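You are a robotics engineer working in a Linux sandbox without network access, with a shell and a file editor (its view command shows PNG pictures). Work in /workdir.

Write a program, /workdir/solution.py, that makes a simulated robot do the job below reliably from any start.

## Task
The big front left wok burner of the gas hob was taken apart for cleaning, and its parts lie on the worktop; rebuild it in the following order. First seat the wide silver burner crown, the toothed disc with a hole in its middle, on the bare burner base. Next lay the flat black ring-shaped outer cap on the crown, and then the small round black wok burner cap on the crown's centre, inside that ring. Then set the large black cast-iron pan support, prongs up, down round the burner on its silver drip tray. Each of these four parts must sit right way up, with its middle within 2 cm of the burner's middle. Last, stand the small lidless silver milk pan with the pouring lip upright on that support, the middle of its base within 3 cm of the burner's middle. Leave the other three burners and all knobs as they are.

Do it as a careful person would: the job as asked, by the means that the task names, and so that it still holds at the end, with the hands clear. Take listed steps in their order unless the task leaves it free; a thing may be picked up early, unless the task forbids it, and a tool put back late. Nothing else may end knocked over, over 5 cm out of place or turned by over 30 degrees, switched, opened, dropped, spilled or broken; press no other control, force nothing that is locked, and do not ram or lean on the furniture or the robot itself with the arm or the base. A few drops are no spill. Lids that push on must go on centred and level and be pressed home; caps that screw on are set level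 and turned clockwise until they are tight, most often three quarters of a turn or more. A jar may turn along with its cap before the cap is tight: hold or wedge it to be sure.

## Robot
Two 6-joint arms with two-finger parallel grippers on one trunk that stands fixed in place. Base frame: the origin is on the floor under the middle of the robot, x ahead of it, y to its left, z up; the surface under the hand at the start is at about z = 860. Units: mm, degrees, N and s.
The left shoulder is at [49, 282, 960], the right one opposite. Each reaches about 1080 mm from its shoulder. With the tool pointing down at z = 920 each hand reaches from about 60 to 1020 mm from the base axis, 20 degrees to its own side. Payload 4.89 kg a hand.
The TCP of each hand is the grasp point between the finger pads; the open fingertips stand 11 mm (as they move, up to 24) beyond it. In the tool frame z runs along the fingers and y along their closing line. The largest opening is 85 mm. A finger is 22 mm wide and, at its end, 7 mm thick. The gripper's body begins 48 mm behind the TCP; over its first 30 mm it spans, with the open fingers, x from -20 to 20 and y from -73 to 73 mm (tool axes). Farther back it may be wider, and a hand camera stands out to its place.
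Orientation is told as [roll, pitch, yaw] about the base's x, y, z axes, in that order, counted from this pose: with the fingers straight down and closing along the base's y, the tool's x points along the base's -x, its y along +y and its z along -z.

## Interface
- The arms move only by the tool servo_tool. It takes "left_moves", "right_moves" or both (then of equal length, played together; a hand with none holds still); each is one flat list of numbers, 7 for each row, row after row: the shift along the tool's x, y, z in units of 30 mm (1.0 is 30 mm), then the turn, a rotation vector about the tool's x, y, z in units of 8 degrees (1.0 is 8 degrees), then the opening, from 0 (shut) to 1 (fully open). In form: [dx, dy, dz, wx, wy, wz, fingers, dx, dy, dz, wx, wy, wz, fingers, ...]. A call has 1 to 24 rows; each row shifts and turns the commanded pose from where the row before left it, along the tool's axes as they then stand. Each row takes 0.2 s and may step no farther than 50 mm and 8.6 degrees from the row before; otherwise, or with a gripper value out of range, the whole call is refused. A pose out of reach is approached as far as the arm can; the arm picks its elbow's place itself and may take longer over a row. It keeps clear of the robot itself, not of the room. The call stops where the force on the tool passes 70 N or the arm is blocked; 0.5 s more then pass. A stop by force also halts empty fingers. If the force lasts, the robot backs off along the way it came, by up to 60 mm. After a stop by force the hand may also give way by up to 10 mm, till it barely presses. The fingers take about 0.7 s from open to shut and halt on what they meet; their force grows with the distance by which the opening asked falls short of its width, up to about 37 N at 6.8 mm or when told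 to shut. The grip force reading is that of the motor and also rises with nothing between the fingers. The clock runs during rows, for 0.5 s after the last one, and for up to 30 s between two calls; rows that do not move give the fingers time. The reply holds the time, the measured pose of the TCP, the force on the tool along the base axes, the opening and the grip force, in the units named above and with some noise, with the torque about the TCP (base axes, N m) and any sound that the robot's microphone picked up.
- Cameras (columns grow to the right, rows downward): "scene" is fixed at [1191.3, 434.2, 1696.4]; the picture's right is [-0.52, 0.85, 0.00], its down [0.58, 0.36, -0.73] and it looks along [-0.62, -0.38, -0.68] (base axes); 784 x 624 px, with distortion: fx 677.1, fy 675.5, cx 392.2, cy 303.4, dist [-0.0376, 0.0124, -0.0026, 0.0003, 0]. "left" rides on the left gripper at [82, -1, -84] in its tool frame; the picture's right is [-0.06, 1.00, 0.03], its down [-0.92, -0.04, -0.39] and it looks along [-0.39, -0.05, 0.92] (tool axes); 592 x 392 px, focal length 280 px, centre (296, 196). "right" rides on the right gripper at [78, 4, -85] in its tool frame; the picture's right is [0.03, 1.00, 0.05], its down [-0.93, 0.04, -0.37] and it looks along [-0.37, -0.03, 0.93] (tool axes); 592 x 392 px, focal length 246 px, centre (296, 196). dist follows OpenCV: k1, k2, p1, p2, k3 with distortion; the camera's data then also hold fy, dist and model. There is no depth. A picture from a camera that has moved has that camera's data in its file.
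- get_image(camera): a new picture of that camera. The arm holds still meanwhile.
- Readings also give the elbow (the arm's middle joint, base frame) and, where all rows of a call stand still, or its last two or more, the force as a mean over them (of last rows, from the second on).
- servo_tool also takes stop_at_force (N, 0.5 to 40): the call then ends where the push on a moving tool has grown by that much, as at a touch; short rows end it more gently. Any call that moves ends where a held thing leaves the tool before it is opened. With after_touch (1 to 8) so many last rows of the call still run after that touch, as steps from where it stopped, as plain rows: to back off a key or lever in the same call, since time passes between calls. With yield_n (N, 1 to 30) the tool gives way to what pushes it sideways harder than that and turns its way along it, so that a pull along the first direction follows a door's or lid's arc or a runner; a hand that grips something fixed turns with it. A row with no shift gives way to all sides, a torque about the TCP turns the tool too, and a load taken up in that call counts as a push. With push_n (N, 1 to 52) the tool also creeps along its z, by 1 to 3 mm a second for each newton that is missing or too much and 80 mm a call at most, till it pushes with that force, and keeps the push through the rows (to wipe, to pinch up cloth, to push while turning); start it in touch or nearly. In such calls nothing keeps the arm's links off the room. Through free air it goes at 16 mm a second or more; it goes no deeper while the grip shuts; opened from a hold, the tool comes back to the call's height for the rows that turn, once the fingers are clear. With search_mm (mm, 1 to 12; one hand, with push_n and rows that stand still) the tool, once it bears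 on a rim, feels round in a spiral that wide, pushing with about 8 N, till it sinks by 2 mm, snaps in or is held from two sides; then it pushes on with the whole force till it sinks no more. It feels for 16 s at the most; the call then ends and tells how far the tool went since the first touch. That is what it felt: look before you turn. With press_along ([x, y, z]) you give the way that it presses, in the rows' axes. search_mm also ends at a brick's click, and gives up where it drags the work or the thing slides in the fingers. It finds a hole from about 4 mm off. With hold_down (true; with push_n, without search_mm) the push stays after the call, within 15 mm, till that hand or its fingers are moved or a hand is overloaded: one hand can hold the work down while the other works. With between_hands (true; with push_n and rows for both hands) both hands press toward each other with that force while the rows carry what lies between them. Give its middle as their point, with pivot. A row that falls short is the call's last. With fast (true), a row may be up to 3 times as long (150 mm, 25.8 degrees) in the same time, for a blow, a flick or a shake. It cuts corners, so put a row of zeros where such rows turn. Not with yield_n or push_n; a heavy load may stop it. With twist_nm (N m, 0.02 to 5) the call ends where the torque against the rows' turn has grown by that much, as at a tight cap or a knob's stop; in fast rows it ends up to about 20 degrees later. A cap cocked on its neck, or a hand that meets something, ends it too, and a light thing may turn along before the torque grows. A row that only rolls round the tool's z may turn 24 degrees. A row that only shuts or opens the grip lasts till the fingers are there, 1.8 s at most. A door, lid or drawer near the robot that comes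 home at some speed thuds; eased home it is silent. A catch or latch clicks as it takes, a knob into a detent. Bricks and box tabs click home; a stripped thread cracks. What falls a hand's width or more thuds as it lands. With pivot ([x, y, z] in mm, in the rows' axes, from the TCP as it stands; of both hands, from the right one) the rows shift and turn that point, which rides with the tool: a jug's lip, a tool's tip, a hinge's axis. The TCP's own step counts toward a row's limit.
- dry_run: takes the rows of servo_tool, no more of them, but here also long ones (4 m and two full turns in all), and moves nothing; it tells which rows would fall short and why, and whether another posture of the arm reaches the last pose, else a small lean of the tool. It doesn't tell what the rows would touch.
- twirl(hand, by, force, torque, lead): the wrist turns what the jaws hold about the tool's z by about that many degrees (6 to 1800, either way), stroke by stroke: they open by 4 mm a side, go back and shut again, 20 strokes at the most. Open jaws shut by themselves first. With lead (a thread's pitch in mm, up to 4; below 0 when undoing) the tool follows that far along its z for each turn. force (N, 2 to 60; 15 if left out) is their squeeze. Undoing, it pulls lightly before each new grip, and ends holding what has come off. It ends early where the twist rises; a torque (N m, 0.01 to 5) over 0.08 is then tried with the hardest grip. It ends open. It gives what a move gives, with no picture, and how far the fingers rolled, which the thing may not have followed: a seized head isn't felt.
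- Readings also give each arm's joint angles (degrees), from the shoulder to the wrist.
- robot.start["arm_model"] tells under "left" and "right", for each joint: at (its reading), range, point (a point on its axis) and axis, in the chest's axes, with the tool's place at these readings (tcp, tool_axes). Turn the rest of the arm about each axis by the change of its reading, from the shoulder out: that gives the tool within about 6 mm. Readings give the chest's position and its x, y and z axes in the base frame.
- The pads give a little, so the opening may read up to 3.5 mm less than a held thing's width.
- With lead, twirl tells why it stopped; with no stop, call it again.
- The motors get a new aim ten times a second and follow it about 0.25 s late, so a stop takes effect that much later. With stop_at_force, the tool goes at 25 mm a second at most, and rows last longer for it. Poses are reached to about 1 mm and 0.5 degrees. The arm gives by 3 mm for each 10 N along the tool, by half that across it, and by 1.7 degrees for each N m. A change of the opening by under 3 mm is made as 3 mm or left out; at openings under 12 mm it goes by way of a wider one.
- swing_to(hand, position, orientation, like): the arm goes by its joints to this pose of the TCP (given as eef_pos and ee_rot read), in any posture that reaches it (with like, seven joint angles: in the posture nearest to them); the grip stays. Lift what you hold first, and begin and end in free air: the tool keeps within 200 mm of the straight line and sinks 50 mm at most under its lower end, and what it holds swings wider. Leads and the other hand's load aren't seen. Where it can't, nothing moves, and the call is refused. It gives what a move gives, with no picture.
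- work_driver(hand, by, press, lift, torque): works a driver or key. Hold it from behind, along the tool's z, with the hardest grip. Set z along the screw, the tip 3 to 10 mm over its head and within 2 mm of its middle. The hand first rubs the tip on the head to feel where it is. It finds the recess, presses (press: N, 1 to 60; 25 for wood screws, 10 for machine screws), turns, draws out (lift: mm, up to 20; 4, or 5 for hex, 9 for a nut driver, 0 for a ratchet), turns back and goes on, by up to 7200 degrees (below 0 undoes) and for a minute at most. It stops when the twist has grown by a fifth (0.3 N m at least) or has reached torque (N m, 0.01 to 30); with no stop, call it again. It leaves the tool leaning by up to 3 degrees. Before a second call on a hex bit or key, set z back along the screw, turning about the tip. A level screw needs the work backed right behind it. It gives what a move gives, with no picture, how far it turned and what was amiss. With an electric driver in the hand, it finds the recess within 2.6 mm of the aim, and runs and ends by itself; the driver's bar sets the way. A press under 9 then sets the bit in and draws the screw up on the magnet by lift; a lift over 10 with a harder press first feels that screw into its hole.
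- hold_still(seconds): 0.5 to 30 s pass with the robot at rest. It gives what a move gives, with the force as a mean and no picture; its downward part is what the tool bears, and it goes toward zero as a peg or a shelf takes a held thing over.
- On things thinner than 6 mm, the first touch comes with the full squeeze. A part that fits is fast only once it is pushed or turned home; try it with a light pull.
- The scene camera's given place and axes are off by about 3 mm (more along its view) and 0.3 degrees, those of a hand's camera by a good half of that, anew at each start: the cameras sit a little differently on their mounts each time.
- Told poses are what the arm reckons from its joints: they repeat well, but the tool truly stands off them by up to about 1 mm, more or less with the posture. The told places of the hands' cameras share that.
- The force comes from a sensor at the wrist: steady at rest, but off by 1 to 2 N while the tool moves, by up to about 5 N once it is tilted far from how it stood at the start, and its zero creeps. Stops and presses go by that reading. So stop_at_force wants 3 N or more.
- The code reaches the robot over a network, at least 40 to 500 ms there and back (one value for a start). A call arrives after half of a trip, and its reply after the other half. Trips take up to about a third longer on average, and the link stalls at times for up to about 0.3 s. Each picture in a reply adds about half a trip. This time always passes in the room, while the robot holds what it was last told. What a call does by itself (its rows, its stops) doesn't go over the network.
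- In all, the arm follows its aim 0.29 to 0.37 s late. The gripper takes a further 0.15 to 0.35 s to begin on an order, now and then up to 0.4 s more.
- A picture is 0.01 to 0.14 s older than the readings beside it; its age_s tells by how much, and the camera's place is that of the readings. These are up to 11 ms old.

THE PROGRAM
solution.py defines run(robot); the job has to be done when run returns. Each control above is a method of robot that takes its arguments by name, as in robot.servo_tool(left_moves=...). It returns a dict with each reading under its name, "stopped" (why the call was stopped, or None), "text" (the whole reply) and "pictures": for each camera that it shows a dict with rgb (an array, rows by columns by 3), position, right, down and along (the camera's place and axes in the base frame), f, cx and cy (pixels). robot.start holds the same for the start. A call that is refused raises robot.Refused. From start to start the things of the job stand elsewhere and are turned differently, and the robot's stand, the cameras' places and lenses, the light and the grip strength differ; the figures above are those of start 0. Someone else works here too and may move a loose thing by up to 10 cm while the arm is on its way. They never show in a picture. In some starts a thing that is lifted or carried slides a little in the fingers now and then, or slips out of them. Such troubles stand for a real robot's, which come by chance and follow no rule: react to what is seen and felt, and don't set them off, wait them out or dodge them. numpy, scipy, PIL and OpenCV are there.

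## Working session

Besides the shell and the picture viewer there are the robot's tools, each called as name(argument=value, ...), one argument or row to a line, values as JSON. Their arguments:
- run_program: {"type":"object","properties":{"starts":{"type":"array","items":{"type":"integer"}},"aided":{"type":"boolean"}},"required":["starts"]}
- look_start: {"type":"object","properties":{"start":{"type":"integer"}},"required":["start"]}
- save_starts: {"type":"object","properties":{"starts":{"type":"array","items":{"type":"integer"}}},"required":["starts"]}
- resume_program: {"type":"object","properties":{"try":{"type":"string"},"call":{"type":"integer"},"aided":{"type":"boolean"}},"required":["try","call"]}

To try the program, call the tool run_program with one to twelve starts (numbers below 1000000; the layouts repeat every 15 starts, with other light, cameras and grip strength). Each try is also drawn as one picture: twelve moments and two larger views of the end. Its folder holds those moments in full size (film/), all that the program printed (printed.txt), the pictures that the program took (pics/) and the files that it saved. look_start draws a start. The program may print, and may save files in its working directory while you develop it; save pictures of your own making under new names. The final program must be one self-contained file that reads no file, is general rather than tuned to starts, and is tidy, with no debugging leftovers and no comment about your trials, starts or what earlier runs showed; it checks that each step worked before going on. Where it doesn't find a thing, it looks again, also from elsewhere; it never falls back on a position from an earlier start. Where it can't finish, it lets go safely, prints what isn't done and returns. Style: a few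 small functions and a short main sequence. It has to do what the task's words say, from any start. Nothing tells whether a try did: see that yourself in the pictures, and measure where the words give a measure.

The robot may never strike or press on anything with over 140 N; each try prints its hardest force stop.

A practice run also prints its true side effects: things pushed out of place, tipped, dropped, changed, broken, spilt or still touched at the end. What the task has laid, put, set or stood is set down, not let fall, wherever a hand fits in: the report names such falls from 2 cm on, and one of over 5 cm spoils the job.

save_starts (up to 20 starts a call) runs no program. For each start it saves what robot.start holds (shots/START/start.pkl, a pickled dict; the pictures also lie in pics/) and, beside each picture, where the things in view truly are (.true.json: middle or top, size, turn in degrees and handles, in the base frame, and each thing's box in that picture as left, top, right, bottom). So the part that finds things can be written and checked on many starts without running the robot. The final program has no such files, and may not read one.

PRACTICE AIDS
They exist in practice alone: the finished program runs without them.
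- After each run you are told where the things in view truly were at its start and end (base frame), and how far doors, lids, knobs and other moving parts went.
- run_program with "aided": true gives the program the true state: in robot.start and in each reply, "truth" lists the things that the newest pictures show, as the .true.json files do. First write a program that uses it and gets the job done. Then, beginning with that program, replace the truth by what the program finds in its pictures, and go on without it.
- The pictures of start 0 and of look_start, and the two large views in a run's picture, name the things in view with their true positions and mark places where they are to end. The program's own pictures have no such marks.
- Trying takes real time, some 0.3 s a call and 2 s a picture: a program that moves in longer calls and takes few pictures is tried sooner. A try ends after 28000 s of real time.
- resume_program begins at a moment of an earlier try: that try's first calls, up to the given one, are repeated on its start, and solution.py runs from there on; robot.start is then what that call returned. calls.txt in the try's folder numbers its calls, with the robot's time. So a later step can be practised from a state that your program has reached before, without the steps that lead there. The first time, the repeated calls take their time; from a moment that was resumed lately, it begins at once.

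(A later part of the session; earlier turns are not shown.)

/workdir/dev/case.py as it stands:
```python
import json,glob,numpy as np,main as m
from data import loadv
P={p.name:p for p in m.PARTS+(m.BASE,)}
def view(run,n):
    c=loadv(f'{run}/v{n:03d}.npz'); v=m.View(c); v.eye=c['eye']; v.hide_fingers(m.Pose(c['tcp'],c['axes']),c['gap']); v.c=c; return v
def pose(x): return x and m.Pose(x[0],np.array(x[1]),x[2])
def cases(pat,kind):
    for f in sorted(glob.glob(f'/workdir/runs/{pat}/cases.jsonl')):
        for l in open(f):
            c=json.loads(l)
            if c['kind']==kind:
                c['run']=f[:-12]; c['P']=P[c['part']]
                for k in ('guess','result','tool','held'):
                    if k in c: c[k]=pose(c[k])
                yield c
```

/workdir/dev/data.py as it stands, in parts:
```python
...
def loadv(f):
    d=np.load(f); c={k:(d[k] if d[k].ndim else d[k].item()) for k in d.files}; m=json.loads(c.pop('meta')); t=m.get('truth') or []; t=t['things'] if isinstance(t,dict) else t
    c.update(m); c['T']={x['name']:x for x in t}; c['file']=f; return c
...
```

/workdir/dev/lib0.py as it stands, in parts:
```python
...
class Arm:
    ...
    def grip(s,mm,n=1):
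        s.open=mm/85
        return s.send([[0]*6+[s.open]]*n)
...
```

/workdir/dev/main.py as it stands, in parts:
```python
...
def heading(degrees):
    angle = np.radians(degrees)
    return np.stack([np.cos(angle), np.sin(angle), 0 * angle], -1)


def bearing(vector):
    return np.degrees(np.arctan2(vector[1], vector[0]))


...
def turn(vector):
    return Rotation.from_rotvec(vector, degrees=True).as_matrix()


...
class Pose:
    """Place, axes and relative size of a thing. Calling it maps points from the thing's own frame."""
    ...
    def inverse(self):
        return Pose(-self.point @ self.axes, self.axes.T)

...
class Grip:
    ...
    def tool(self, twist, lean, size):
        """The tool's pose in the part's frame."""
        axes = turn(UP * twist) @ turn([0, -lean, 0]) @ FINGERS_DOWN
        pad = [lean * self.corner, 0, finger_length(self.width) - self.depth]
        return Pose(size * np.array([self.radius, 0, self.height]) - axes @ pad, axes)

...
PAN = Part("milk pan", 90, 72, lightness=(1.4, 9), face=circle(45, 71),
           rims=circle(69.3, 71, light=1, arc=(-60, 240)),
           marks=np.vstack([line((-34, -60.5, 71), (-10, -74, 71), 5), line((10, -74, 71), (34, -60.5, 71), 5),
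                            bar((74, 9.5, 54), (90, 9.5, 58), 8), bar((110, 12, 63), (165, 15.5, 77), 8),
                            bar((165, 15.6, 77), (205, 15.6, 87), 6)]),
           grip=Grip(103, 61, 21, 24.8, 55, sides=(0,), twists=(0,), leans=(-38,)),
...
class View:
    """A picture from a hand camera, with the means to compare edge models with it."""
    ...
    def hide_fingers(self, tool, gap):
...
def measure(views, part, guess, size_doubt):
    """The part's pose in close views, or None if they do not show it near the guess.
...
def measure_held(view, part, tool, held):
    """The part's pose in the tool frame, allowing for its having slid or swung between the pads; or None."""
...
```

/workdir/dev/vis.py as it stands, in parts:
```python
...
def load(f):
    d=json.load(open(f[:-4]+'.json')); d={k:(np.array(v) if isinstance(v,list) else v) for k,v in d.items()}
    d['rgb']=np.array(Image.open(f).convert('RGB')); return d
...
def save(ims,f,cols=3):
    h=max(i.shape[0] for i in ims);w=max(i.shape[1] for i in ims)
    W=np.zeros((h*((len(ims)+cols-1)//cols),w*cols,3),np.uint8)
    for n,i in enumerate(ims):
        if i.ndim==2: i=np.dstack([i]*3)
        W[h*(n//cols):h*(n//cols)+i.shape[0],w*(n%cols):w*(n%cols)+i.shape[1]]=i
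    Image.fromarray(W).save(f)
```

```bash
cd /workdir/dev && python dig.py 029; head -3 ../runs/029_start64/log.txt | cut -c1-200;  grep -n -A22 "SEATED centre" ../runs/029_start64/log.txt | cut -c1-200; grep SEATED ../runs/029_start64/log.txt
```

```text
start64 P SLIP P SLIP P 0.2 crown | P -0.1 ring | P slid(4,3°) herr(v36 [-2.2 -0.4  4.3]) 2.0 NOT([ 2.  -0.   3.3] tilt 3.5) P 1.8 centre | P SLIP P 1.0 pan | PR SLIP PR SLIP PR SLIP MISS(v67 0.15) P herr(v79 [ 2.8 -1.4  2. ]) 7.7 slid(7,2°) herr(v81 [-1.1  3.9  0.8]) 2.4 milk |
   25  sighted v1 burner base [855. 218. 931.] [856. 219. 929.] [855. 218. 930.] [855. 246. 930.]
   32  measure v8 burner base [854.2 218.8 931.4] tilt 0.4 yaw 0 size 1.001 sh 0.92 | TRUE [855. 219. 931.] tilt None yaw -88.0
   32  sighted v1 crown [516. 190. 864.] [516. 189. 862.] [517. 186. 863.] [868. 225. 887.] [865. 209. 886.]
57:  235 NOT SEATED centre cap [ 2.  -0.   3.3] tilt 3.5
58-  235  plan centre cap ('left', 'sides 180 -90 lean 0 twist 90') goal [854.7 218.4 951.4]
59-  242    pre v39 [-0.1  1.1  1.1] 0.92
60-  249      slow end - aim [-0.1 -0.4 -0.4] F [0.2 0.7 0.2]
61-  251    held v40 [858.1 219.9 955.7] tilt 2.7 yaw -180 size 1.002 slid [ 0.9  1.4 -0.9] [-2.3 -1.4  0. ] sh 0.75 0.76 0.71 0.71 | TRUE [857.  218.  954.5] tilt 5 yaw 111.0
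62-  251    take True gap 60.1 N 92.7 off [-0.   0.6  0.1]
63-  258    held v41 [854.4 218.5 975.8] tilt 2.9 yaw -90 size 1.002 slid [-1.  -0.8  0.2] [-0.1 -0.3  0. ] sh 0.68 0.60 0.64 0.69 | TRUE [855.  218.  974.5] tilt 5 yaw -160.0
64-  264      stop row 10 (left hand): the force on the tool changed by as much as  [854.8 218.4 976.6] F [-0.2  1.2  0.4] gap 60.1
65-  264      slow end - aim [-0.4 -0.3  7.8] F [-0.2  1.2  0.4]
66-  271  measure v42 centre cap [854.5 217.5 952.4] tilt 0.3 yaw -90 size 1.002 sh 0.86 | TRUE [855.  217.  951.5] tilt 0 yaw -161.0
67-  271  measure v42 ring cap [854.5 218.1 949.4] tilt 0.5 yaw 90 size 0.999 sh 0.78 | TRUE [855.  218.  948.9] tilt 0 yaw 161.0
68:  271 SEATED centre cap [-0.1 -1.2  1. ] tilt 0.3
69-  275      SHORT [-0.9 -0.3 -2.4]
70-  277  measure v44 pan support [562.4 376.9 862.1] tilt 0.1 yaw 137 size 0.998 sh 0.89 | TRUE [563.  377.  861.2] tilt 0 yaw -178.0
71-  277  plan pan support ('left', 'sides 137 90 lean 0 twist -90') goal [854.2 218.8 919.3]
72-  282    pre v46 [ 0.3 -0.1  0.1] 0.79
73-  290      slow end - aim [-0.5 -0.4 -0.4] F [0.4 0.3 0.2]
74-  292    held v47 [561.7 377.4 862.7] tilt 0.3 yaw 137 size 0.998 slid [-0.7  0.9 -0.8] [ 0.2  0.3 -0.3] sh 0.71 0.46 0.36 0.58 | TRUE [563.  377.  861.2] tilt 0 yaw -178.0
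75-  292    take True gap 58.0 N 97.0 off [-0.4 -0.6 -0.3]
76-  296      stop row 5 (left hand): the held thing left the tool; the commanded p [ 505.2  429.6 1012.9] F [ 0.4  0.6 -0.7] gap 45.2
77-  303  measure v48 pan support [562.5 377.6 861.9] tilt 0.1 yaw 137 size 0.998 sh 0.87 | TRUE [563.  378.  861.2] tilt 0 yaw -178.0
78-  303  plan pan support ('left', 'sides 137 90 lean 0 twist -90') goal [854.2 218.8 919.3]
79-  308    pre v50 [0.3 0.1 0.7] 0.79
80-  316      slow end - aim [0.3 0.5 0.6] F [-0.1  0.6  0.3]
81-  318    held v51 [562.2 378.1 862.4] tilt 0.3 yaw 137 size 0.998 slid [0.5 0.4 0.3] [ 0.2 -0.  -0.1] sh 0.74 0.48 0.56 0.37 | TRUE [563.  378.  861.2] tilt 0 yaw -178.0
82-  318    take True gap 58.0 N 97.0 off [0.6 0.7 0.8]
83-  328    held v52 [853.6 218.8 975.5] tilt 0.4 yaw 90 size 0.998 slid [ 0.2 -0.   0. ] [-0.   0.1 -0.1] sh 0.71 0.46 0.57 0.54 | TRUE [854.  218.  974.2] tilt 0 yaw 135.0
84-  336      stop row 14 (left hand): the force on the tool changed by as much as  [854.6 295.1 981.1] F [-0.3  0.7 -3.9] gap 58.0
85-  336      slow end - aim [-0.4 -0.4  7. ] F [-0.3  0.7 -3.9]
86-  344  measure v53 pan support [852.9 217.4 920.4] tilt 0.2 yaw 89 size 0.998 sh 0.77 | TRUE [854.  217.  919.2] tilt 0 yaw 134.0
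87-  344  measure v53 ring cap [853.9 217.6 949.7] tilt 0.7 yaw 90 size 0.999 sh 0.88 | TRUE [855.  218.  948.9] tilt 0 yaw 161.0
88-  344 SEATED pan support [-1.3 -1.4  1.1] tilt 0.2
89-  350      SHORT [2.2 0.8 1.2]
90-  354  measure v55 milk pan [ 477.  -395.7  861.6] tilt 0.7 yaw -71 size 0.998 sh 0.85 | TRUE [ 476.1 -394.2  861.8] tilt 0 yaw -71.0
  134 SEATED crown [ 0.2 -0.5 -0.1] tilt 0.2
  180 SEATED ring cap [-0.1 -0.6  0.8] tilt 0.3
  235 NOT SEATED centre cap [ 2.  -0.   3.3] tilt 3.5
  271 SEATED centre cap [-0.1 -1.2  1. ] tilt 0.3
  344 SEATED pan support [-1.3 -1.4  1.1] tilt 0.2
  537 SEATED milk pan [-0.2 -2.9  0.4] tilt 0.2
```

```bash
cd /workdir/dev && sed -n '90,200p' ../runs/029_start64/log.txt | cut -c1-190; cat data.py | head -40; cat ../runs/028_start64/pics/128_left.json
```

```text
  354  measure v55 milk pan [ 477.  -395.7  861.6] tilt 0.7 yaw -71 size 0.998 sh 0.85 | TRUE [ 476.1 -394.2  861.8] tilt 0 yaw -71.0
  354  plan milk pan ('right', 'sides -71 -100 lean 38 twist 0') goal [852.9 217.4 975. ]
  360    pre v57 [-0.8 -0.3  0.4] 0.91
  368      slow end - aim [0.9 0.3 1. ] F [-0.4 -0.1  1.1]
  370    held v58 [ 476.4 -395.4  861.6] tilt 0.5 yaw -71 size 0.998 slid [ 0.5 -0.6  0.9] [0.4 0.5 0.7] sh 0.85 0.84 0.86 0.60 | TRUE [ 476.1 -394.2  861.8] tilt 0 yaw -71.0
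  370    take True gap 24.7 N 96.0 off [ 0.  -0.1  1. ]
  373      stop row 5 (right hand): the held thing left the tool; the commanded  [ 511.9 -494.6 1021.8] F [-0.5  0.5  0.1] gap 13.3
  382  measure v59 milk pan [ 470.8 -406.8  861.5] tilt 0.5 yaw -71 size 0.998 sh 0.84 | TRUE [ 470.1 -405.2  861.8] tilt 0 yaw -71.0
  382  plan milk pan ('right', 'sides -71 -100 lean 38 twist 0') goal [852.9 217.4 975. ]
  388    pre v61 [-0.4  0.1  0.4] 0.88
  396      slow end - aim [ 0.7 -0.6  1. ] F [ 0.  -0.1  1. ]
  398    held v62 [ 469.7 -406.3  862.1] tilt 0.6 yaw -71 size 0.998 slid [ 1.2 -0.4  0.6] [0.2 0.5 0.6] sh 0.85 0.84 0.85 0.58 | TRUE [ 469.1 -405.2  861.8] tilt 0 yaw -71.0
  398    take True gap 24.7 N 97.2 off [-0.3 -0.1  1. ]
  402      stop row 6 (right hand): the held thing left the tool; the commanded  [ 504.4 -505.8 1034.3] F [-0.2 -0.2 -0.4] gap 12.7
  411  measure v63 milk pan [ 469.  -415.6  861.6] tilt 0.4 yaw -60 size 0.998 sh 0.85 | TRUE [ 467.6 -413.7  861.8] tilt 0 yaw -60.0
  411  plan milk pan ('right', 'sides -60 -100 lean 38 twist 0') goal [852.9 217.4 975. ]
  416    pre v65 [-0.3  0.3 -0.1] 0.88
  424      slow end - aim [ 0.2 -0.2  1.2] F [-0.4  0.6  0.8]
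  426    held v66 [ 468.1 -415.   862.2] tilt 1.1 yaw -60 size 0.998 slid [ 0.5 -0.9  0.8] [0.7 0.5 0.8] sh 0.85 0.82 0.85 0.62 | TRUE [ 467.6 -414.7  861.8] tilt 0 yaw -60.0
  426    take True gap 24.7 N 97.0 off [-0.   0.   0.7]
  435      SHORT [-2.5  0.6  1.7]
  438      stop row 12 (right hand): the held thing left the tool; the commanded [ 835.4  113.8 1057. ] F [0.5 0.  0. ] gap 12.7
  452  measure v67 milk pan None sh 0.15 | TRUE [638.6 154.6 863.8] tilt 3 yaw -105.0
  478  sighted v69 milk pan [641. 150. 866.] [640. 153. 866.] [637. 153. 868.] [642. 158. 858.] [831. 205. 858.]
  484  measure v76 milk pan [640.7 152.8 865.2] tilt 3.5 yaw -104 size 0.998 sh 0.73 | TRUE [638.6 154.6 863.8] tilt 3 yaw -105.0
  484  plan milk pan ('left', 'sides -104 90 lean 38 twist 0') goal [852.9 217.4 975. ]
  491    pre v78 [0.1 0.2 0.7] 0.89
  498      slow end - aim [-0.2  0.2  0.7] F [ 1.7 -1.8  1.1]
  500    held v79 [640.1 153.6 865.8] tilt 2.8 yaw -104 size 0.998 slid [ 0.5 -0.1  0.2] [0.8 0.5 0.7] sh 0.90 0.88 0.73 0.92 | TRUE [637.3 155.  863.8] tilt 3 yaw -104.0
  500    take True gap 24.7 N 96.5 off [-0.2  0.3  0.8]
  514    held v80 [852.7 217.  993.7] tilt 1.0 yaw 90 size 0.998 slid [ 0.1 -0.7 -0.3] [ 0.2 -0.3 -0.1] sh 0.74 0.79 0.49 0.80 | TRUE [853.  215.  991.8] tilt 1 yaw 90.0
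  519      stop row 7 (left hand): the force on the tool changed by as much as w [ 854.4  321.9 1045.7] F [-1.7  1.6 -2.8] gap 24.7
  519      slow end - aim [ 0.9 -0.1 13.7] F [-1.7  1.6 -2.8]
  520    held v81 [852.9 215.9 985.6] tilt 1.7 yaw 90 size 0.998 slid [-3.5  0.6  6.1] [-0.4 -1.8 -0.6] sh 0.79 0.70 0.61 0.57 | TRUE [854.  212.  984.8] tilt 1 yaw 90.0
  526      stop row 12 (left hand): the force on the tool changed by as much as  [ 853.9  324.9 1043.9] F [-1.8  1.2 -3.1] gap 24.7
  526      slow end - aim [ 0.1 -0.2  8.4] F [-1.8  1.2 -3.1]
  537  measure v82 milk pan [852.7 214.5 975.4] tilt 0.2 yaw 88 size 0.998 sh 0.84 | TRUE [852.7 214.1 974.8] tilt 0 yaw 89.0
  537 SEATED milk pan [-0.2 -2.9  0.4] tilt 0.2
import numpy as np,glob,json
def loadv(f):
    d=np.load(f); c={k:(d[k] if d[k].ndim else d[k].item()) for k in d.files}; m=json.loads(c.pop('meta')); t=m.get('truth') or []; t=t['things'] if isinstance(t,dict) else t
    c.update(m); c['T']={x['name']:x for x in t}; c['file']=f; return c
def tags(run):
    return [(f,json.loads(str(np.load(f)['meta']))['tag']) for f in sorted(glob.glob(f'{run}/v*.npz'))]
def pick(run,tag): return [loadv(f) for f,t in tags(run) if t.startswith(tag)]
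{"position": [804.7, 184.7, 1099.6], "right": [0.0058, 0.9984, 0.0568], "down": [0.882, -0.0319, 0.47], "along": [0.4711, 0.0473, -0.8808], "f": 289.0, "cx": 296.0, "cy": 196.0, "age_s": 0.022}
```

```bash
cd /workdir/dev && cat > unaided.py <<'E'
"""views from an unaided run's pics/ (tool pose derived from the start's camera mount)"""
import json,glob,re,numpy as np,main as m
from PIL import Image
np.set_printoptions(precision=1,suppress=True,linewidth=200)
def pic(run,n):
    f=glob.glob(f'{run}/pics/{n:03d}_*.png'); f=[x for x in f if 'scene' not in x][0]
    c=json.load(open(f[:-4]+'.json')); c['rgb']=np.array(Image.open(f).convert('RGB')); c['side']=f[:-4].split('_')[-1]; return c
def view(run,n,mount,err=np.zeros(3)):
    c=pic(run,n); v=m.View(c); cam=m.Pose(v.eye,v.axes.T); tool=cam@mount.inverse()
    v.eye=v.eye+tool.axes@err; v.hide_fingers(tool,85); return v
def mount_of(npz):
    from data import loadv
    c=loadv(npz); tool=m.Pose(c['tcp'],c['axes']); cam=m.Pose(c['position'],np.array([c['right'],c['down'],c['along']]).T)
    return tool.inverse()@cam,(c['eye']-c['position'])@tool.axes
E
python - <<'E'
from unaided import *
R='/workdir/runs/028_start64'
mt,er=mount_of('/workdir/runs/029_start64/v053.npz')
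b=m.measure([view(R,n,mt,er) for n in (23,25)],m.BASE,m.Pose([855,219,931]),2); print(b.point,b.tilt,b.size)
c=m.measure([view(R,n,mt,er) for n in (56,58)],m.CROWN,m.Pose([855,219,931]),0); print(c.point,c.tilt)
s=m.measure([view(R,n,mt,er) for n in (128,130)],m.SUPPORT,m.Pose([854.2,218.8,919.3],m.turn([0,0,90]),0.998),0); print(s.point,s.tilt)
ims=[pic(R,n)['rgb'] for n in (120,128,177,186)]
Image.fromarray(np.vstack([np.hstack(ims[:2]),np.hstack(ims[2:])])).save('/tmp/o.png')
E
```

```text
[854.  218.9 931.9] 0.27531117987986553 1.000428052463915
[853.5 219.1 931.7] 0.05244127054465567Traceback (most recent call last):
  File "<stdin>", line 6, in <module>
AttributeError: 'NoneType' object has no attribute 'point'
```

View /tmp/o.png

```text
The path /tmp/o.png does not exist. Please provide a valid path.
```

```bash
cd /workdir/dev && python - <<'E'
from unaided import *
R='/workdir/runs/028_start64'
for f in sorted(glob.glob(R+'/pics/*.json'))[24:]: print(f[-14:],json.load(open(f))['position'])
E
```

```text
/091_left.json [813.3, 253.0, 1101.8]
/093_left.json [803.1, 183.8, 1100.3]
097_right.json [383.8, -156.1, 1098.0]
099_right.json [382.6, -268.0, 1098.2]
/104_left.json [380.2, -161.4, 1042.9]
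/110_left.json [380.2, -161.6, 967.3]
/117_left.json [783.3, 176.9, 1083.0]
/126_left.json [809.5, 251.2, 1100.4]
/128_left.json [804.7, 184.7, 1099.6]
/130_left.json [486.9, 444.9, 1161.6]
/133_left.json [486.4, 304.7, 1159.1]
/136_left.json [451.3, 368.3, 1080.7]
/142_left.json [451.6, 368.0, 1005.9]
/148_left.json [745.4, 243.9, 1119.8]
/157_left.json [767.3, 287.9, 1215.9]
/159_left.json [747.4, 155.6, 1212.4]
163_right.json [410.7, -324.5, 1140.1]
165_right.json [411.0, -455.0, 1139.9]
168_right.json [512.9, -483.0, 1109.9]
173_right.json [410.5, -326.8, 1137.1]
175_right.json [411.6, -454.6, 1137.9]
177_right.json [424.4, -464.6, 1298.7]
179_right.json [424.5, -162.6, 1297.2]
181_right.json [666.7, -145.3, 1291.0]
/185_left.json [417.7, 458.2, 1301.4]
/187_left.json [713.0, 338.4, 1297.8]
/189_left.json [672.0, 121.0, 1284.2]
/191_left.json [418.4, 147.7, 1302.9]
195_right.json [463.3, -347.6, 1140.9]
197_right.json [464.4, -477.4, 1141.8]
200_right.json [571.3, -505.8, 1109.7]
206_right.json [568.9, -505.4, 1034.7]
212_right.json [841.9, 114.3, 1174.3]
/222_left.json [754.6, 286.4, 1243.3]
/224_left.json [735.6, 163.3, 1240.6]
```

```bash
cd /workdir/dev && python - <<'E'
from unaided import *
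R='/workdir/runs/028_start64'
mt,er=mount_of('/workdir/runs/029_start64/v053.npz')
s=m.measure([view(R,n,mt,er) for n in (157,159)],m.SUPPORT,m.Pose([854.2,218.8,919.3],m.turn([0,0,90]),0.998),0); print(s.point,s.tilt,m.bearing(s.axes[:,0]))
ims=[pic(R,n)['rgb'] for n in (148,157,212,222)]
Image.fromarray(np.vstack([np.hstack(ims[:2]),np.hstack(ims[2:])])).save('/tmp/o.png')
p=m.measure([view(R,n,mt,er) for n in (222,224)],m.PAN,m.Pose([854.2,218.8,975],m.turn([0,0,-100]),0.998),0); print(p.point,p.tilt)
E
grep -h "SEATED pan" ../runs/*/log.txt | cut -c7-80 | sort | awk '{printf "%s; ", $0}' | sed 's/pan support//g; s/  */ /g'
```

```text
[853.8 217.5 920.5] 0.11165700144909925 -59.84132105433325
[853.9 216.6 977.1] 1.3071684353777455
NOT SEATED [-11. -8. 15.1] tilt 10.8; NOT SEATED [-12.8 -6.1 13.8] tilt 10.9; NOT SEATED [-13.5 4.9 13.9] tilt 10.8; NOT SEATED [-13.5 -4.8 14.1] tilt 11.0; NOT SEATED [-16.7 -2.3 18. ] tilt 9.7; NOT SEATED [-20.9 -8.7 17.6] tilt 12.1; NOT SEATED [-36.3 11.5 16.9] tilt 12.3; NOT SEATED [-37.5 3. 18.1] tilt 13.2; NOT SEATED [-9.6 5.6 2.6] tilt 2.0; SEATED [ 0.1 -1.5 0.8] tilt 0.3; SEATED [ 0.1 -1.7 0.3] tilt 0.2; SEATED [ 0.2 -0.3 -1.4] tilt 0.4; SEATED [ 0.4 -0.2 -0.3] tilt 0.2; SEATED [ 0.5 -0.2 -0.2] tilt 0.2; SEATED [ 0.6 -1. 1.5] tilt 0.1; SEATED [ 0.7 -0.1 -0.2] tilt 0.1; SEATED [ 0.7 -0.4 -0.1] tilt 0.2; SEATED [ 0.8 -0.5 -0.6] tilt 0.2; SEATED [ 0.8 -1.2 1.2] tilt 0.1; SEATED [ 0.8 -1.4 0.6] tilt 0.1; SEATED [ 0.9 -0.9 0.7] tilt 0.2; SEATED [ 1.1 -0.1 0.5] tilt 0.3; SEATED [ 1.2 -0.5 -0. ] tilt 0.3; SEATED [ 1.3 -0.1 1.2] tilt 0.1; SEATED [ 1.3 -0.5 1. ] tilt 0.3; SEATED [ 1.7 -0.3 -0.6] tilt 0.3; SEATED [ 2.4 -0.1 1.1] tilt 0.2; SEATED [-0. 0.1 -0.8] tilt 0.3; SEATED [-0.1 0.4 -0. ] tilt 0.5; SEATED [-0.1 -0.8 0.4] tilt 0.1; SEATED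 [-0.2 0.1 0.7] tilt 0.4; SEATED [-0.4 0.2 0.9] tilt 0.4; SEATED [-0.4 -0.2 0.1] tilt 0.1; SEATED [-0.4 -0.8 -0.7] tilt 0.2; SEATED [-0.5 -0.4 0.2] tilt 0.4; SEATED [-0.6 -1.3 1.1] tilt 0.2; SEATED [-0.6 -1.5 0.8] tilt 0.1; SEATED [-0.9 0.2 0.2] tilt 0.4; SEATED [-1. 1.6 0.9] tilt 0.3; SEATED [-1.3 -1.4 1.1] tilt 0.2; SEATED [0.6 0.8 0.7] tilt 0.1; SEATED [0.8 0.7 1.9] tilt 0.3; SEATED [0.8 1.1 0.7] tilt 0.3; SEATED [1.8 1. 1.3] tilt 0.4; SEATED [1.8 1. 1.5] tilt 0.3; SEATED [2. 0.4 1.3] tilt 0.3; 
```

View /tmp/o.png

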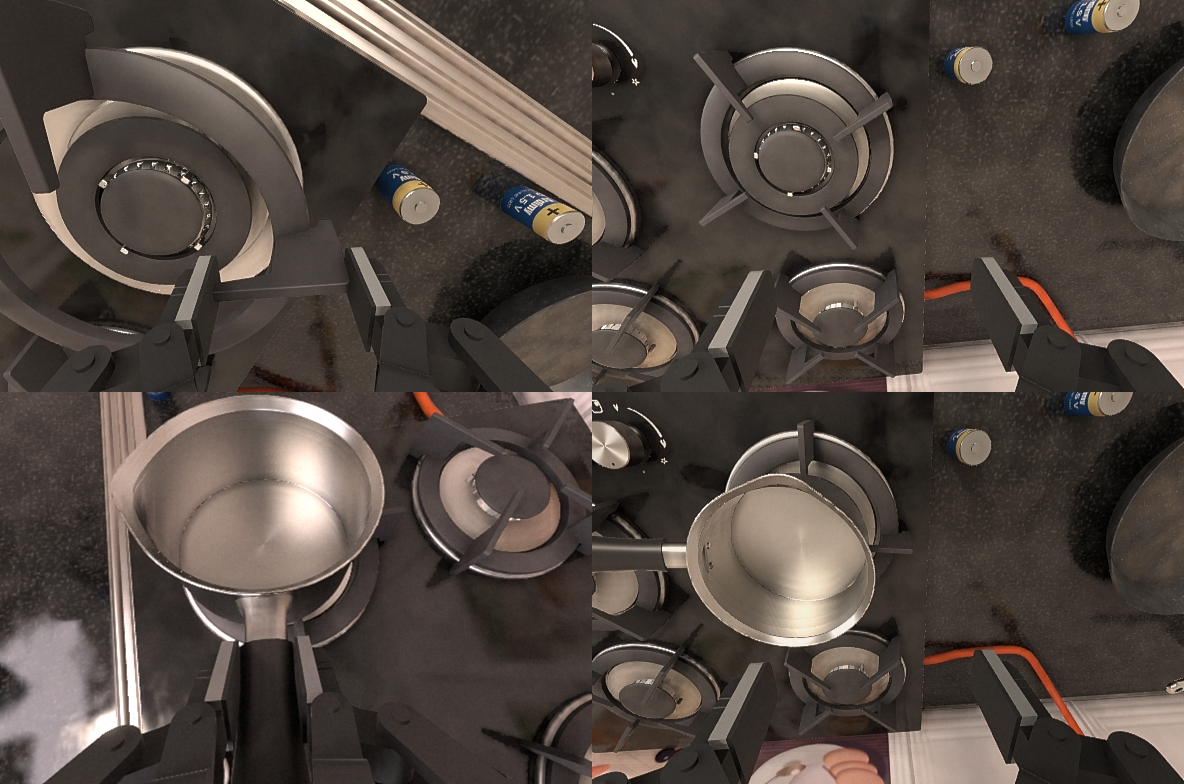

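```bash
cd /workdir/dev && python - <<'E'
from unaided import *
from data import loadv
R='/workdir/runs/028_start64'
mt,er=mount_of('/workdir/runs/029_start64/v058.npz')
for n in (206,212):
    c=pic(R,n); v=m.View(c); tool=m.Pose(v.eye,v.axes.T)@mt.inverse(); v.eye=v.eye+tool.axes@er; v.hide_fingers(tool,25)
    held=m.PAN.grip.tool(0,-38,1).inverse()@m.Pose()
    h=m.measure_held(v,m.PAN,tool,held); print(tool.point,h and ((tool@h).point,(tool@h).tilt,(tool@h).axes[:,2]*100,h.point-held.point))
# support yaw history in aided runs
for run in sorted(glob.glob('/workdir/runs/0[012]*')):
    if run.split('/')[-1][:3] not in ('008','010','011','027','029'): continue
    seq=[]
    for f in sorted(glob.glob(run+'/v*.npz')):
        T={x['name']:x for x in json.loads(str(np.load(f)['meta']))['truth']}
        t=T.get('large pan support')
        if t and t['centre'][0]>800 and t['centre'][2]<958:
            k=(t['centre'],t['yaw'],t['tilt'])
            if not seq or seq[-1][1]!=k: seq.append((f[-7:-4],k))
    print(run[-11:],seq)
E
ls /workdir/runs/028_start64/film
```

```text
[ 567.7 -516.9  924.6] (array([ 529.8, -418.2,  861.6]), np.float64(0.9325334495347998), array([  1.5,  -0.7, 100. ]), array([ 1.3, -0. ,  0.3]))
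[ 832.2  105.  1064.4] (array([841.5, 204.3, 976.2]), np.float64(7.671780996239198), array([ 4.1, 12.7, 99.1]), array([-18.8,  -1.2,  16.5]))
/008_start0 [('033', ([875.0, 67.0, 954.0], -95.0, 1)), ('034', ([875.0, 67.0, 946.0], -95.0, 0))]
/008_start7 [('039', ([867.0, 242.0, 941.0], 145.0, 0))]
010_start21 [('043', ([885.0, 271.0, 949.0], 115.0, 0))]
010_start23 [('074', ([884.0, 129.0, 946.0], 65.0, 0))]
010_start24 [('056', ([904.0, 200.0, 936.0], 155.0, 0))]
010_start25 [('052', ([910.0, 55.0, 951.0], -135.0, 0))]
010_start26 [('050', ([876.0, 212.0, 940.0], -125.0, 0))]
010_start27 [('034', ([933.0, 167.0, 949.0], -145.0, 1)), ('035', ([935.0, 167.0, 951.0], -144.0, 0)), ('036', ([937.0, 166.0, 942.0], -145.0, 0)), ('042', ([937.0, 165.0, 942.0], -144.0, 0))]
010_start28 [('032', ([909.0, 206.0, 936.0], 75.0, 0))]
010_start29 [('036', ([849.0, 218.0, 953.0], 145.0, 0))]
010_start31 [('040', ([878.0, 283.0, 948.0], -165.0, 0)), ('046', ([879.0, 283.0, 948.0], -165.0, 0))]
010_start32 [('050', ([880.0, 134.0, 938.0], -56.0, 0))]
011_start33 [('036', ([853.0, 286.0, 943.0], 55.0, 0))]
011_start34 [('048', ([855.0, 218.0, 947.0], 85.0, 0))]
011_start35 [('044', ([877.0, 96.0, 953.0], -35.0, 0))]
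011_start37 [('049', ([867.0, 243.0, 941.0], 145.0, 0))]
011_start39 [('037', ([904.0, 201.0, 936.0], 155.0, 0))]
011_start40 [('060', ([911.0, 54.0, 951.0], 35.0, 0))]
011_start42 [('036', ([935.0, 165.0, 942.0], -155.0, 0))]
011_start45 [('053', ([877.0, 67.0, 946.0], -95.0, 0))]
027_start50 [('058', ([880.0, 97.0, 953.0], 5.0, 0))]
027_start51 [('048', ([884.0, 271.0, 949.0], 115.0, 0))]
027_start52 [('036', ([868.0, 244.0, 941.0], 145.0, 0))]
027_start53 [('036', ([884.0, 131.0, 946.0], 65.0, 0))]
029_start64 [('053', ([854.0, 217.0, 947.0], 134.0, 0)), ('067', ([857.0, 220.0, 947.0], 102.0, 0)), ('080', ([857.0, 218.0, 947.0], 110.0, 0))]
00_0s.png
01_17s.png
02_50s.png
03_69s.png
04_88s.png
05_113s.png
06_136s.png
07_172s.png
08_203s.png
09_242s.png
10_301s.png
11_344s.png
```

```bash
cd /workdir/dev && python - <<'E'
from case import *
import collections
np.set_printoptions(precision=1,suppress=True,linewidth=200)
D=collections.defaultdict(list)
for c in cases('0[012]*','held'):
    if not c['result'] or c['run'].split('/')[-1][:3] in('024','025'): continue
    P=c['P']; a=c['tool']@c['held']; b=c['tool']@c['result']
    if a.point[0]<800: continue
    r={m.PAN:62,m.SUPPORT:93}.get(P,P.radius)
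    ring=m.heading(np.arange(0,360,10))*r
    sag=a(ring)[:,2].min()-b(ring)[:,2].min()
    D[P.name].append((round(sag,1),round(b.tilt,1),c['run'][-11:]))
for k,v in D.items(): print(k,len(v),[(float(a),float(b),c) for a,b,c in sorted(v,reverse=True)[:9]])
E
```

```text
crown 45 [(3.8, 2.4, '/026_start1'), (2.3, 2.1, '010_start25'), (1.6, 0.9, '/017_start9'), (1.4, 4.0, '011_start40'), (1.3, 0.8, '010_start28'), (1.2, 0.5, '010_start29'), (0.8, 0.5, '027_start51'), (0.7, 0.9, '/026_start9'), (0.6, 1.5, '/017_start1')]
ring cap 50 [(7.0, 4.0, '011_start40'), (5.0, 2.1, '010_start27'), (3.6, 1.6, '/008_start0'), (3.1, 1.5, '/026_start9'), (2.2, 1.0, '010_start31'), (1.7, 0.8, '010_start24'), (1.5, 1.6, '016_start14'), (1.5, 0.1, '010_start25'), (1.2, 0.8, '/008_start7')]
centre cap 141 [(7.6, 1.0, '011_start45'), (5.1, 3.9, '010_start23'), (4.7, 7.9, '010_start32'), (3.1, 0.3, '010_start23'), (3.0, 1.0, '011_start37'), (2.9, 3.4, '020_start28'), (2.9, 1.8, '026_start12'), (2.9, 0.4, '027_start50'), (2.8, 7.5, '011_start35')]
pan support 49 [(9.6, 3.0, '/016_start9'), (7.1, 1.3, '016_start14'), (6.3, 0.8, '/008_start0'), (5.6, 0.9, '010_start25'), (4.1, 2.0, '010_start29'), (1.8, 1.6, '010_start27'), (1.7, 0.9, '027_start50'), (1.4, 0.5, '010_start21'), (1.0, 0.2, '016_start13')]
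milk pan 35 [(14.6, 4.0, '/026_start9'), (13.4, 3.9, '011_start45'), (11.3, 3.2, '011_start37'), (9.4, 2.5, '027_start50'), (8.5, 1.7, '029_start64'), (7.6, 1.6, '010_start28'), (4.2, 1.6, '011_start40'), (2.9, 1.3, '010_start29'), (1.1, 0.8, '010_start29')]
```

```bash
cd /workdir/dev && cat > t13.py <<'E'
from case import *
np.set_printoptions(precision=1,suppress=True,linewidth=200)
last={}
sh=[]
ol=m.likeliest
def lk(f):
    r=ol(f); sh.append(r[1]); return r
m.likeliest=lk
for c in cases('0[012]*','measure'):
    P=c['P']; key=c['run'],P
    if c['result']: last[key]=c['result']
    if P is m.SUPPORT and c['result'] and c['result'].point[0]>800 and c['result'].tilt<1.5 and (c['run'],m.CAP) in last:
        vs=[view(c['run'],k) for k in c['views']]; out=[]
        for Q,n,dz in((m.RING,'ring-shaped outer burner cap',2.1),(m.CAP,'wok burner cap',4.5)):
            g=last[c['run'],Q]; r=m.measure(vs,Q,g,0); t=vs[1].c['T'].get(n)
            out.append('%s sh %.2f %s true %s'%(Q.name[:4],sh[-1],r and '%s t%.1f'%(r.point-g.point,r.tilt),t and (np.array(t['centre'])-g.point-[0,0,dz],t['tilt'])))
        print(c['run'][-11:],*out)
E
python t13.py | sed 's/array//g; s/  */ /g'
```

```text
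/008_start0 ring sh 0.82 [-0.5 0.1 1.3] t0.6 true (([-0.4, -0.5, 1.4]), 0) cent sh 0.82 [-0.1 -0.2 0.6] t0.6 true (([-0.4, -0.8, -0.3]), 0)
/008_start7 ring sh 0.83 [-0.4 -0.3 0.8] t0.3 true (([ 0.3, -0.9, 0.4]), 0) cent sh 0.65 [3.4 0.4 1.6] t0.2 true (([ 0.5, -0.1, -0.2]), 0)
010_start21 ring sh 0.71 [0.5 0.1 0.5] t0.6 true (([ 0.4, -0.2, 0.5]), 0) cent sh 0.71 [ 0.3 -0.3 1.3] t0.7 true (([-0.1, -0. , 0.2]), 0)
010_start23 ring sh 0.78 [-0.9 -0.8 1. ] t0.1 true (([-0.3, 0.4, 1.1]), 0) cent sh 0.72 [-0.8 -0.9 1.4] t2.5 true (([0. , 0.1, 0.7]), 0)
010_start24 ring sh 0.70 [-0.4 -0.8 0.3] t0.1 true (([-0.9, 1.2, 1.8]), 0) cent sh 0.69 [-0.9 0.2 3.5] t4.4 true (([-0.4, 1.1, 1.4]), 0)
010_start25 ring sh 0.81 [0.2 0.5 1.2] t0.6 true (([ 1. , -0.3, 0.2]), 0) cent sh 0.77 [-1. 0.2 1.7] t0.5 true (([ 0.2, -0.5, -0.3]), 0)
010_start26 ring sh 0.83 [-0.8 -0.4 0.8] t0.5 true (([-0.1, 0. , 0.5]), 0) cent sh 0.84 [-0.3 -0.3 1.3] t1.0 true (([ 0.2, -0.3, 0.6]), 0)
010_start27 ring sh 0.79 [-0.5 1.8 0.7] t0.3 true (([-0. , 1.1, 1. ]), 0) cent sh 0.76 [-0.4 0.5 0.7] t1.2 true (([ 0.1, -0.2, -0.1]), 0)
010_start28 ring sh 0.71 [-0.5 0.1 1.1] t0.2 true (([-0.3, -0.6, 0.5]), 0) cent sh 0.63 [-1.6 -0.5 5.7] t1.0 true (([-0.4, -0.9, -1.5]), 0)
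010_start29 ring sh 0.84 [-0. 0.9 0.7] t0.8 true (([1.3, 1.4, 0.4]), 0) cent sh 0.77 [-1.9 1. 4.6] t1.3 true (([ 0.1, 1.1, -0.1]), 0)
010_start31 ring sh 0.80 [-0.6 0.4 0.6] t1.3 true (([-0.4, -0.6, 0.8]), 0) cent sh 0.74 [-0.3 0.4 0.9] t0.4 true (([-0.4, -1.2, 0.2]), 0)
010_start32 ring sh 0.78 [-1. 0.2 0.4] t0.7 true (([-1.9, -0.7, 0.3]), 0) cent sh 0.84 [ 0.6 0.2 -0.1] t0.5 true (([-0.7, -0.8, -0.2]), 0)
011_start33 ring sh 0.76 [-0.9 0.5 0.7] t0.4 true (([-0.1, -0.4, 0.7]), 0) cent sh 0.63 [-1.6 -0.2 2. ] t0.6 true (([ 0.5, -0.9, 0.4]), 0)
011_start34 ring sh 0.79 [-0.3 -0.5 0.7] t0.6 true (([-0.1, -0.1, 0.4]), 0) cent sh 0.73 [ 0.4 -0.7 -0.2] t0.7 true (([-0.1, -0.1, 0.1]), 0)
011_start35 ring sh 0.68 [-0.4 -0.1 0.7] t0.5 true (([ 0.1, -1. , 0.9]), 0) cent sh 0.64 [ 3.5 0.8 -2.5] t7.6 true (([-0.1, 0.1, 0. ]), 0)
011_start37 ring sh 0.79 [-0.7 -0. 0.2] t0.7 true (([-0. , 0.5, -0.3]), 0) cent sh 0.75 [-0.3 0. 0.4] t0.8 true (([-0.3, 0.2, -0.6]), 0)
011_start39 ring sh 0.83 [ 0.3 0.2 -0.1] t0.7 true (([ 0.6, -1. , 0.5]), 0) cent sh 0.85 [ 0.5 0.2 -0.9] t0.9 true (([ 0. , 0.3, -0. ]), 0)
011_start40 ring sh 0.73 [0. 0.4 1. ] t0.2 true (([ 0.6, 0. , -0.4]), 0) cent sh 0.65 [-0.9 0.2 1. ] t1.2 true (([ 0.1, -0.5, -1. ]), 0)
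011_start42 ring sh 0.79 [-0.1 0.5 0.6] t0.6 true (([0.5, 1.5, 1.5]), 0) cent sh 0.77 [-0.3 -0.1 0.7] t1.1 true (([0.2, 1.5, 1.4]), 0)
011_start45 ring sh 0.62 [0.5 1.1 0.9] t0.4 true (([1.2, 1.4, 0.3]), 0) cent sh 0.69 [-0.9 -0.4 0.7] t1.8 true (([ 0.9, 0.9, -1.4]), 0)
016_start11 ring sh 0.82 [0.9 1.9 0.5] t0.4 true (([1. , 2.4, 0.3]), 0) cent sh 0.74 [ 0.1 -0.1 0.1] t0.7 true (([-0.6, 0.5, -0.8]), 0)
016_start13 ring sh 0.78 [ 0.9 -2.6 0.2] t0.0 true (([ 1.9, -2.9, 0.3]), 0) cent sh 0.75 [-0.1 0.1 0.8] t1.0 true (([ 0.6, 0.3, -1.2]), 0)
016_start14 ring sh 0.82 [ 0.4 -1.2 0.4] t0.3 true (([ 0.3, -0.4, 1.4]), 0) cent sh 0.74 [ 0.9 -0. -0.1] t2.6 true (([ 0.6, 0.4, -0.3]), 0)
/016_start3 ring sh 0.80 [-1.1 -1.4 0.9] t0.8 true (([-0.9, -0.9, -0.3]), 0) cent sh 0.73 [0. 0.3 1.2] t1.1 true (([-0.5, 1.3, -1.1]), 0)
/016_start9 ring sh 0.81 [-0.1 -2.6 0.5] t0.4 true (([ 0.9, -3.1, 0.1]), 0) cent sh 0.79 [-0.1 0.3 11.6] t179.3 true (([ 0.5, -0. , 1.6]), 180)
/017_start1 ring sh 0.76 [0. 0.4 0.2] t0.5 true (([ 0.6, -0.6, -1. ]), 0) cent sh 0.81 [-0.3 0.4 0.4] t1.0 true (([-0.5, -0.2, -1.3]), 0)
017_start11 ring sh 0.78 [-0.6 0.1 0.9] t0.3 true (([-0.7, 0.9, 0.9]), 0) cent sh 0.70 [ 0.5 -0.9 2.4] t2.4 true (([-0.3, -0.2, -0.6]), 0)
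017_start12 ring sh 0.85 [-0.1 0.1 6.6] t5.0 true (([-1.1, 1.8, 6.9]), 7) cent sh 0.77 [-0.3 -0.4 0.6] t1.9 true (([0. , 0.1, 0. ]), 0)
/017_start4 ring sh 0.80 [-0.6 0.5 0.6] t0.2 true (([-0. , 0.2, 0.2]), 0) cent sh 0.70 [-0.4 0.3 -0. ] t1.2 true (([ 0.4, 0.9, -1.6]), 0)
026_start12 ring sh 0.86 [ 0.2 -0.2 -0.6] t0.5 true (([ 0.5, 0.9, -0.2]), 0) cent sh 0.79 [ 0.2 -0.2 -0.6] t1.3 true (([-0.6, 0.7, -0.5]), 0)
/026_start6 ring sh 0.73 [ 0.3 0.3 -0.1] t0.9 true (([0.1, 0. , 0.7]), 0) cent sh 0.69 [-0.8 0.9 2.9] t1.3 true (([0.3, 0.2, 0.1]), 0)
/026_start9 ring sh 0.82 [-0.6 0.7 0.4] t0.2 true (([ 0.2, -0.1, 0.3]), 0) cent sh 0.76 [ 1.5 -0.4 0.1] t4.4 true (([ 1. , 0.4, -0.3]), 0)
027_start50 ring sh 0.72 [0. 0.8 0.6] t1.0 true (([-0.5, -0.5, 0.6]), 0) cent sh 0.78 [-0. 0.4 1.3] t1.0 true (([-0. , -0. , 0.2]), 0)
027_start51 ring sh 0.80 [-0.3 0. 0.2] t0.6 true (([0.4, 0. , 0.2]), 0) cent sh 0.76 [-0.1 -0.3 0.4] t1.3 true (([-0.6, 0.1, -0.2]), 0)
027_start52 ring sh 0.82 [-0.4 0. 1. ] t0.6 true (([0.1, 0.7, 0.4]), 0) cent sh 0.72 [ 0.1 -0.3 0.8] t1.3 true (([-0.1, 0.7, -0.2]), 0)
027_start53 ring sh 0.69 [-0.2 -0.2 0.2] t0.3 true (([ 0.4, -0. , -0.2]), 0) cent sh 0.75 [-0.4 0.1 1.9] t4.1 true (([-0.2, 0.3, -1.2]), 0)
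029_start64 ring sh 0.88 [-0.7 -0.4 0.2] t0.7 true (([ 0.5, -0.1, -0.5]), 0) cent sh 0.84 [-0.7 -0.3 0.9] t1.4 true (([ 0.5, -0.5, -0.9]), 0)
```

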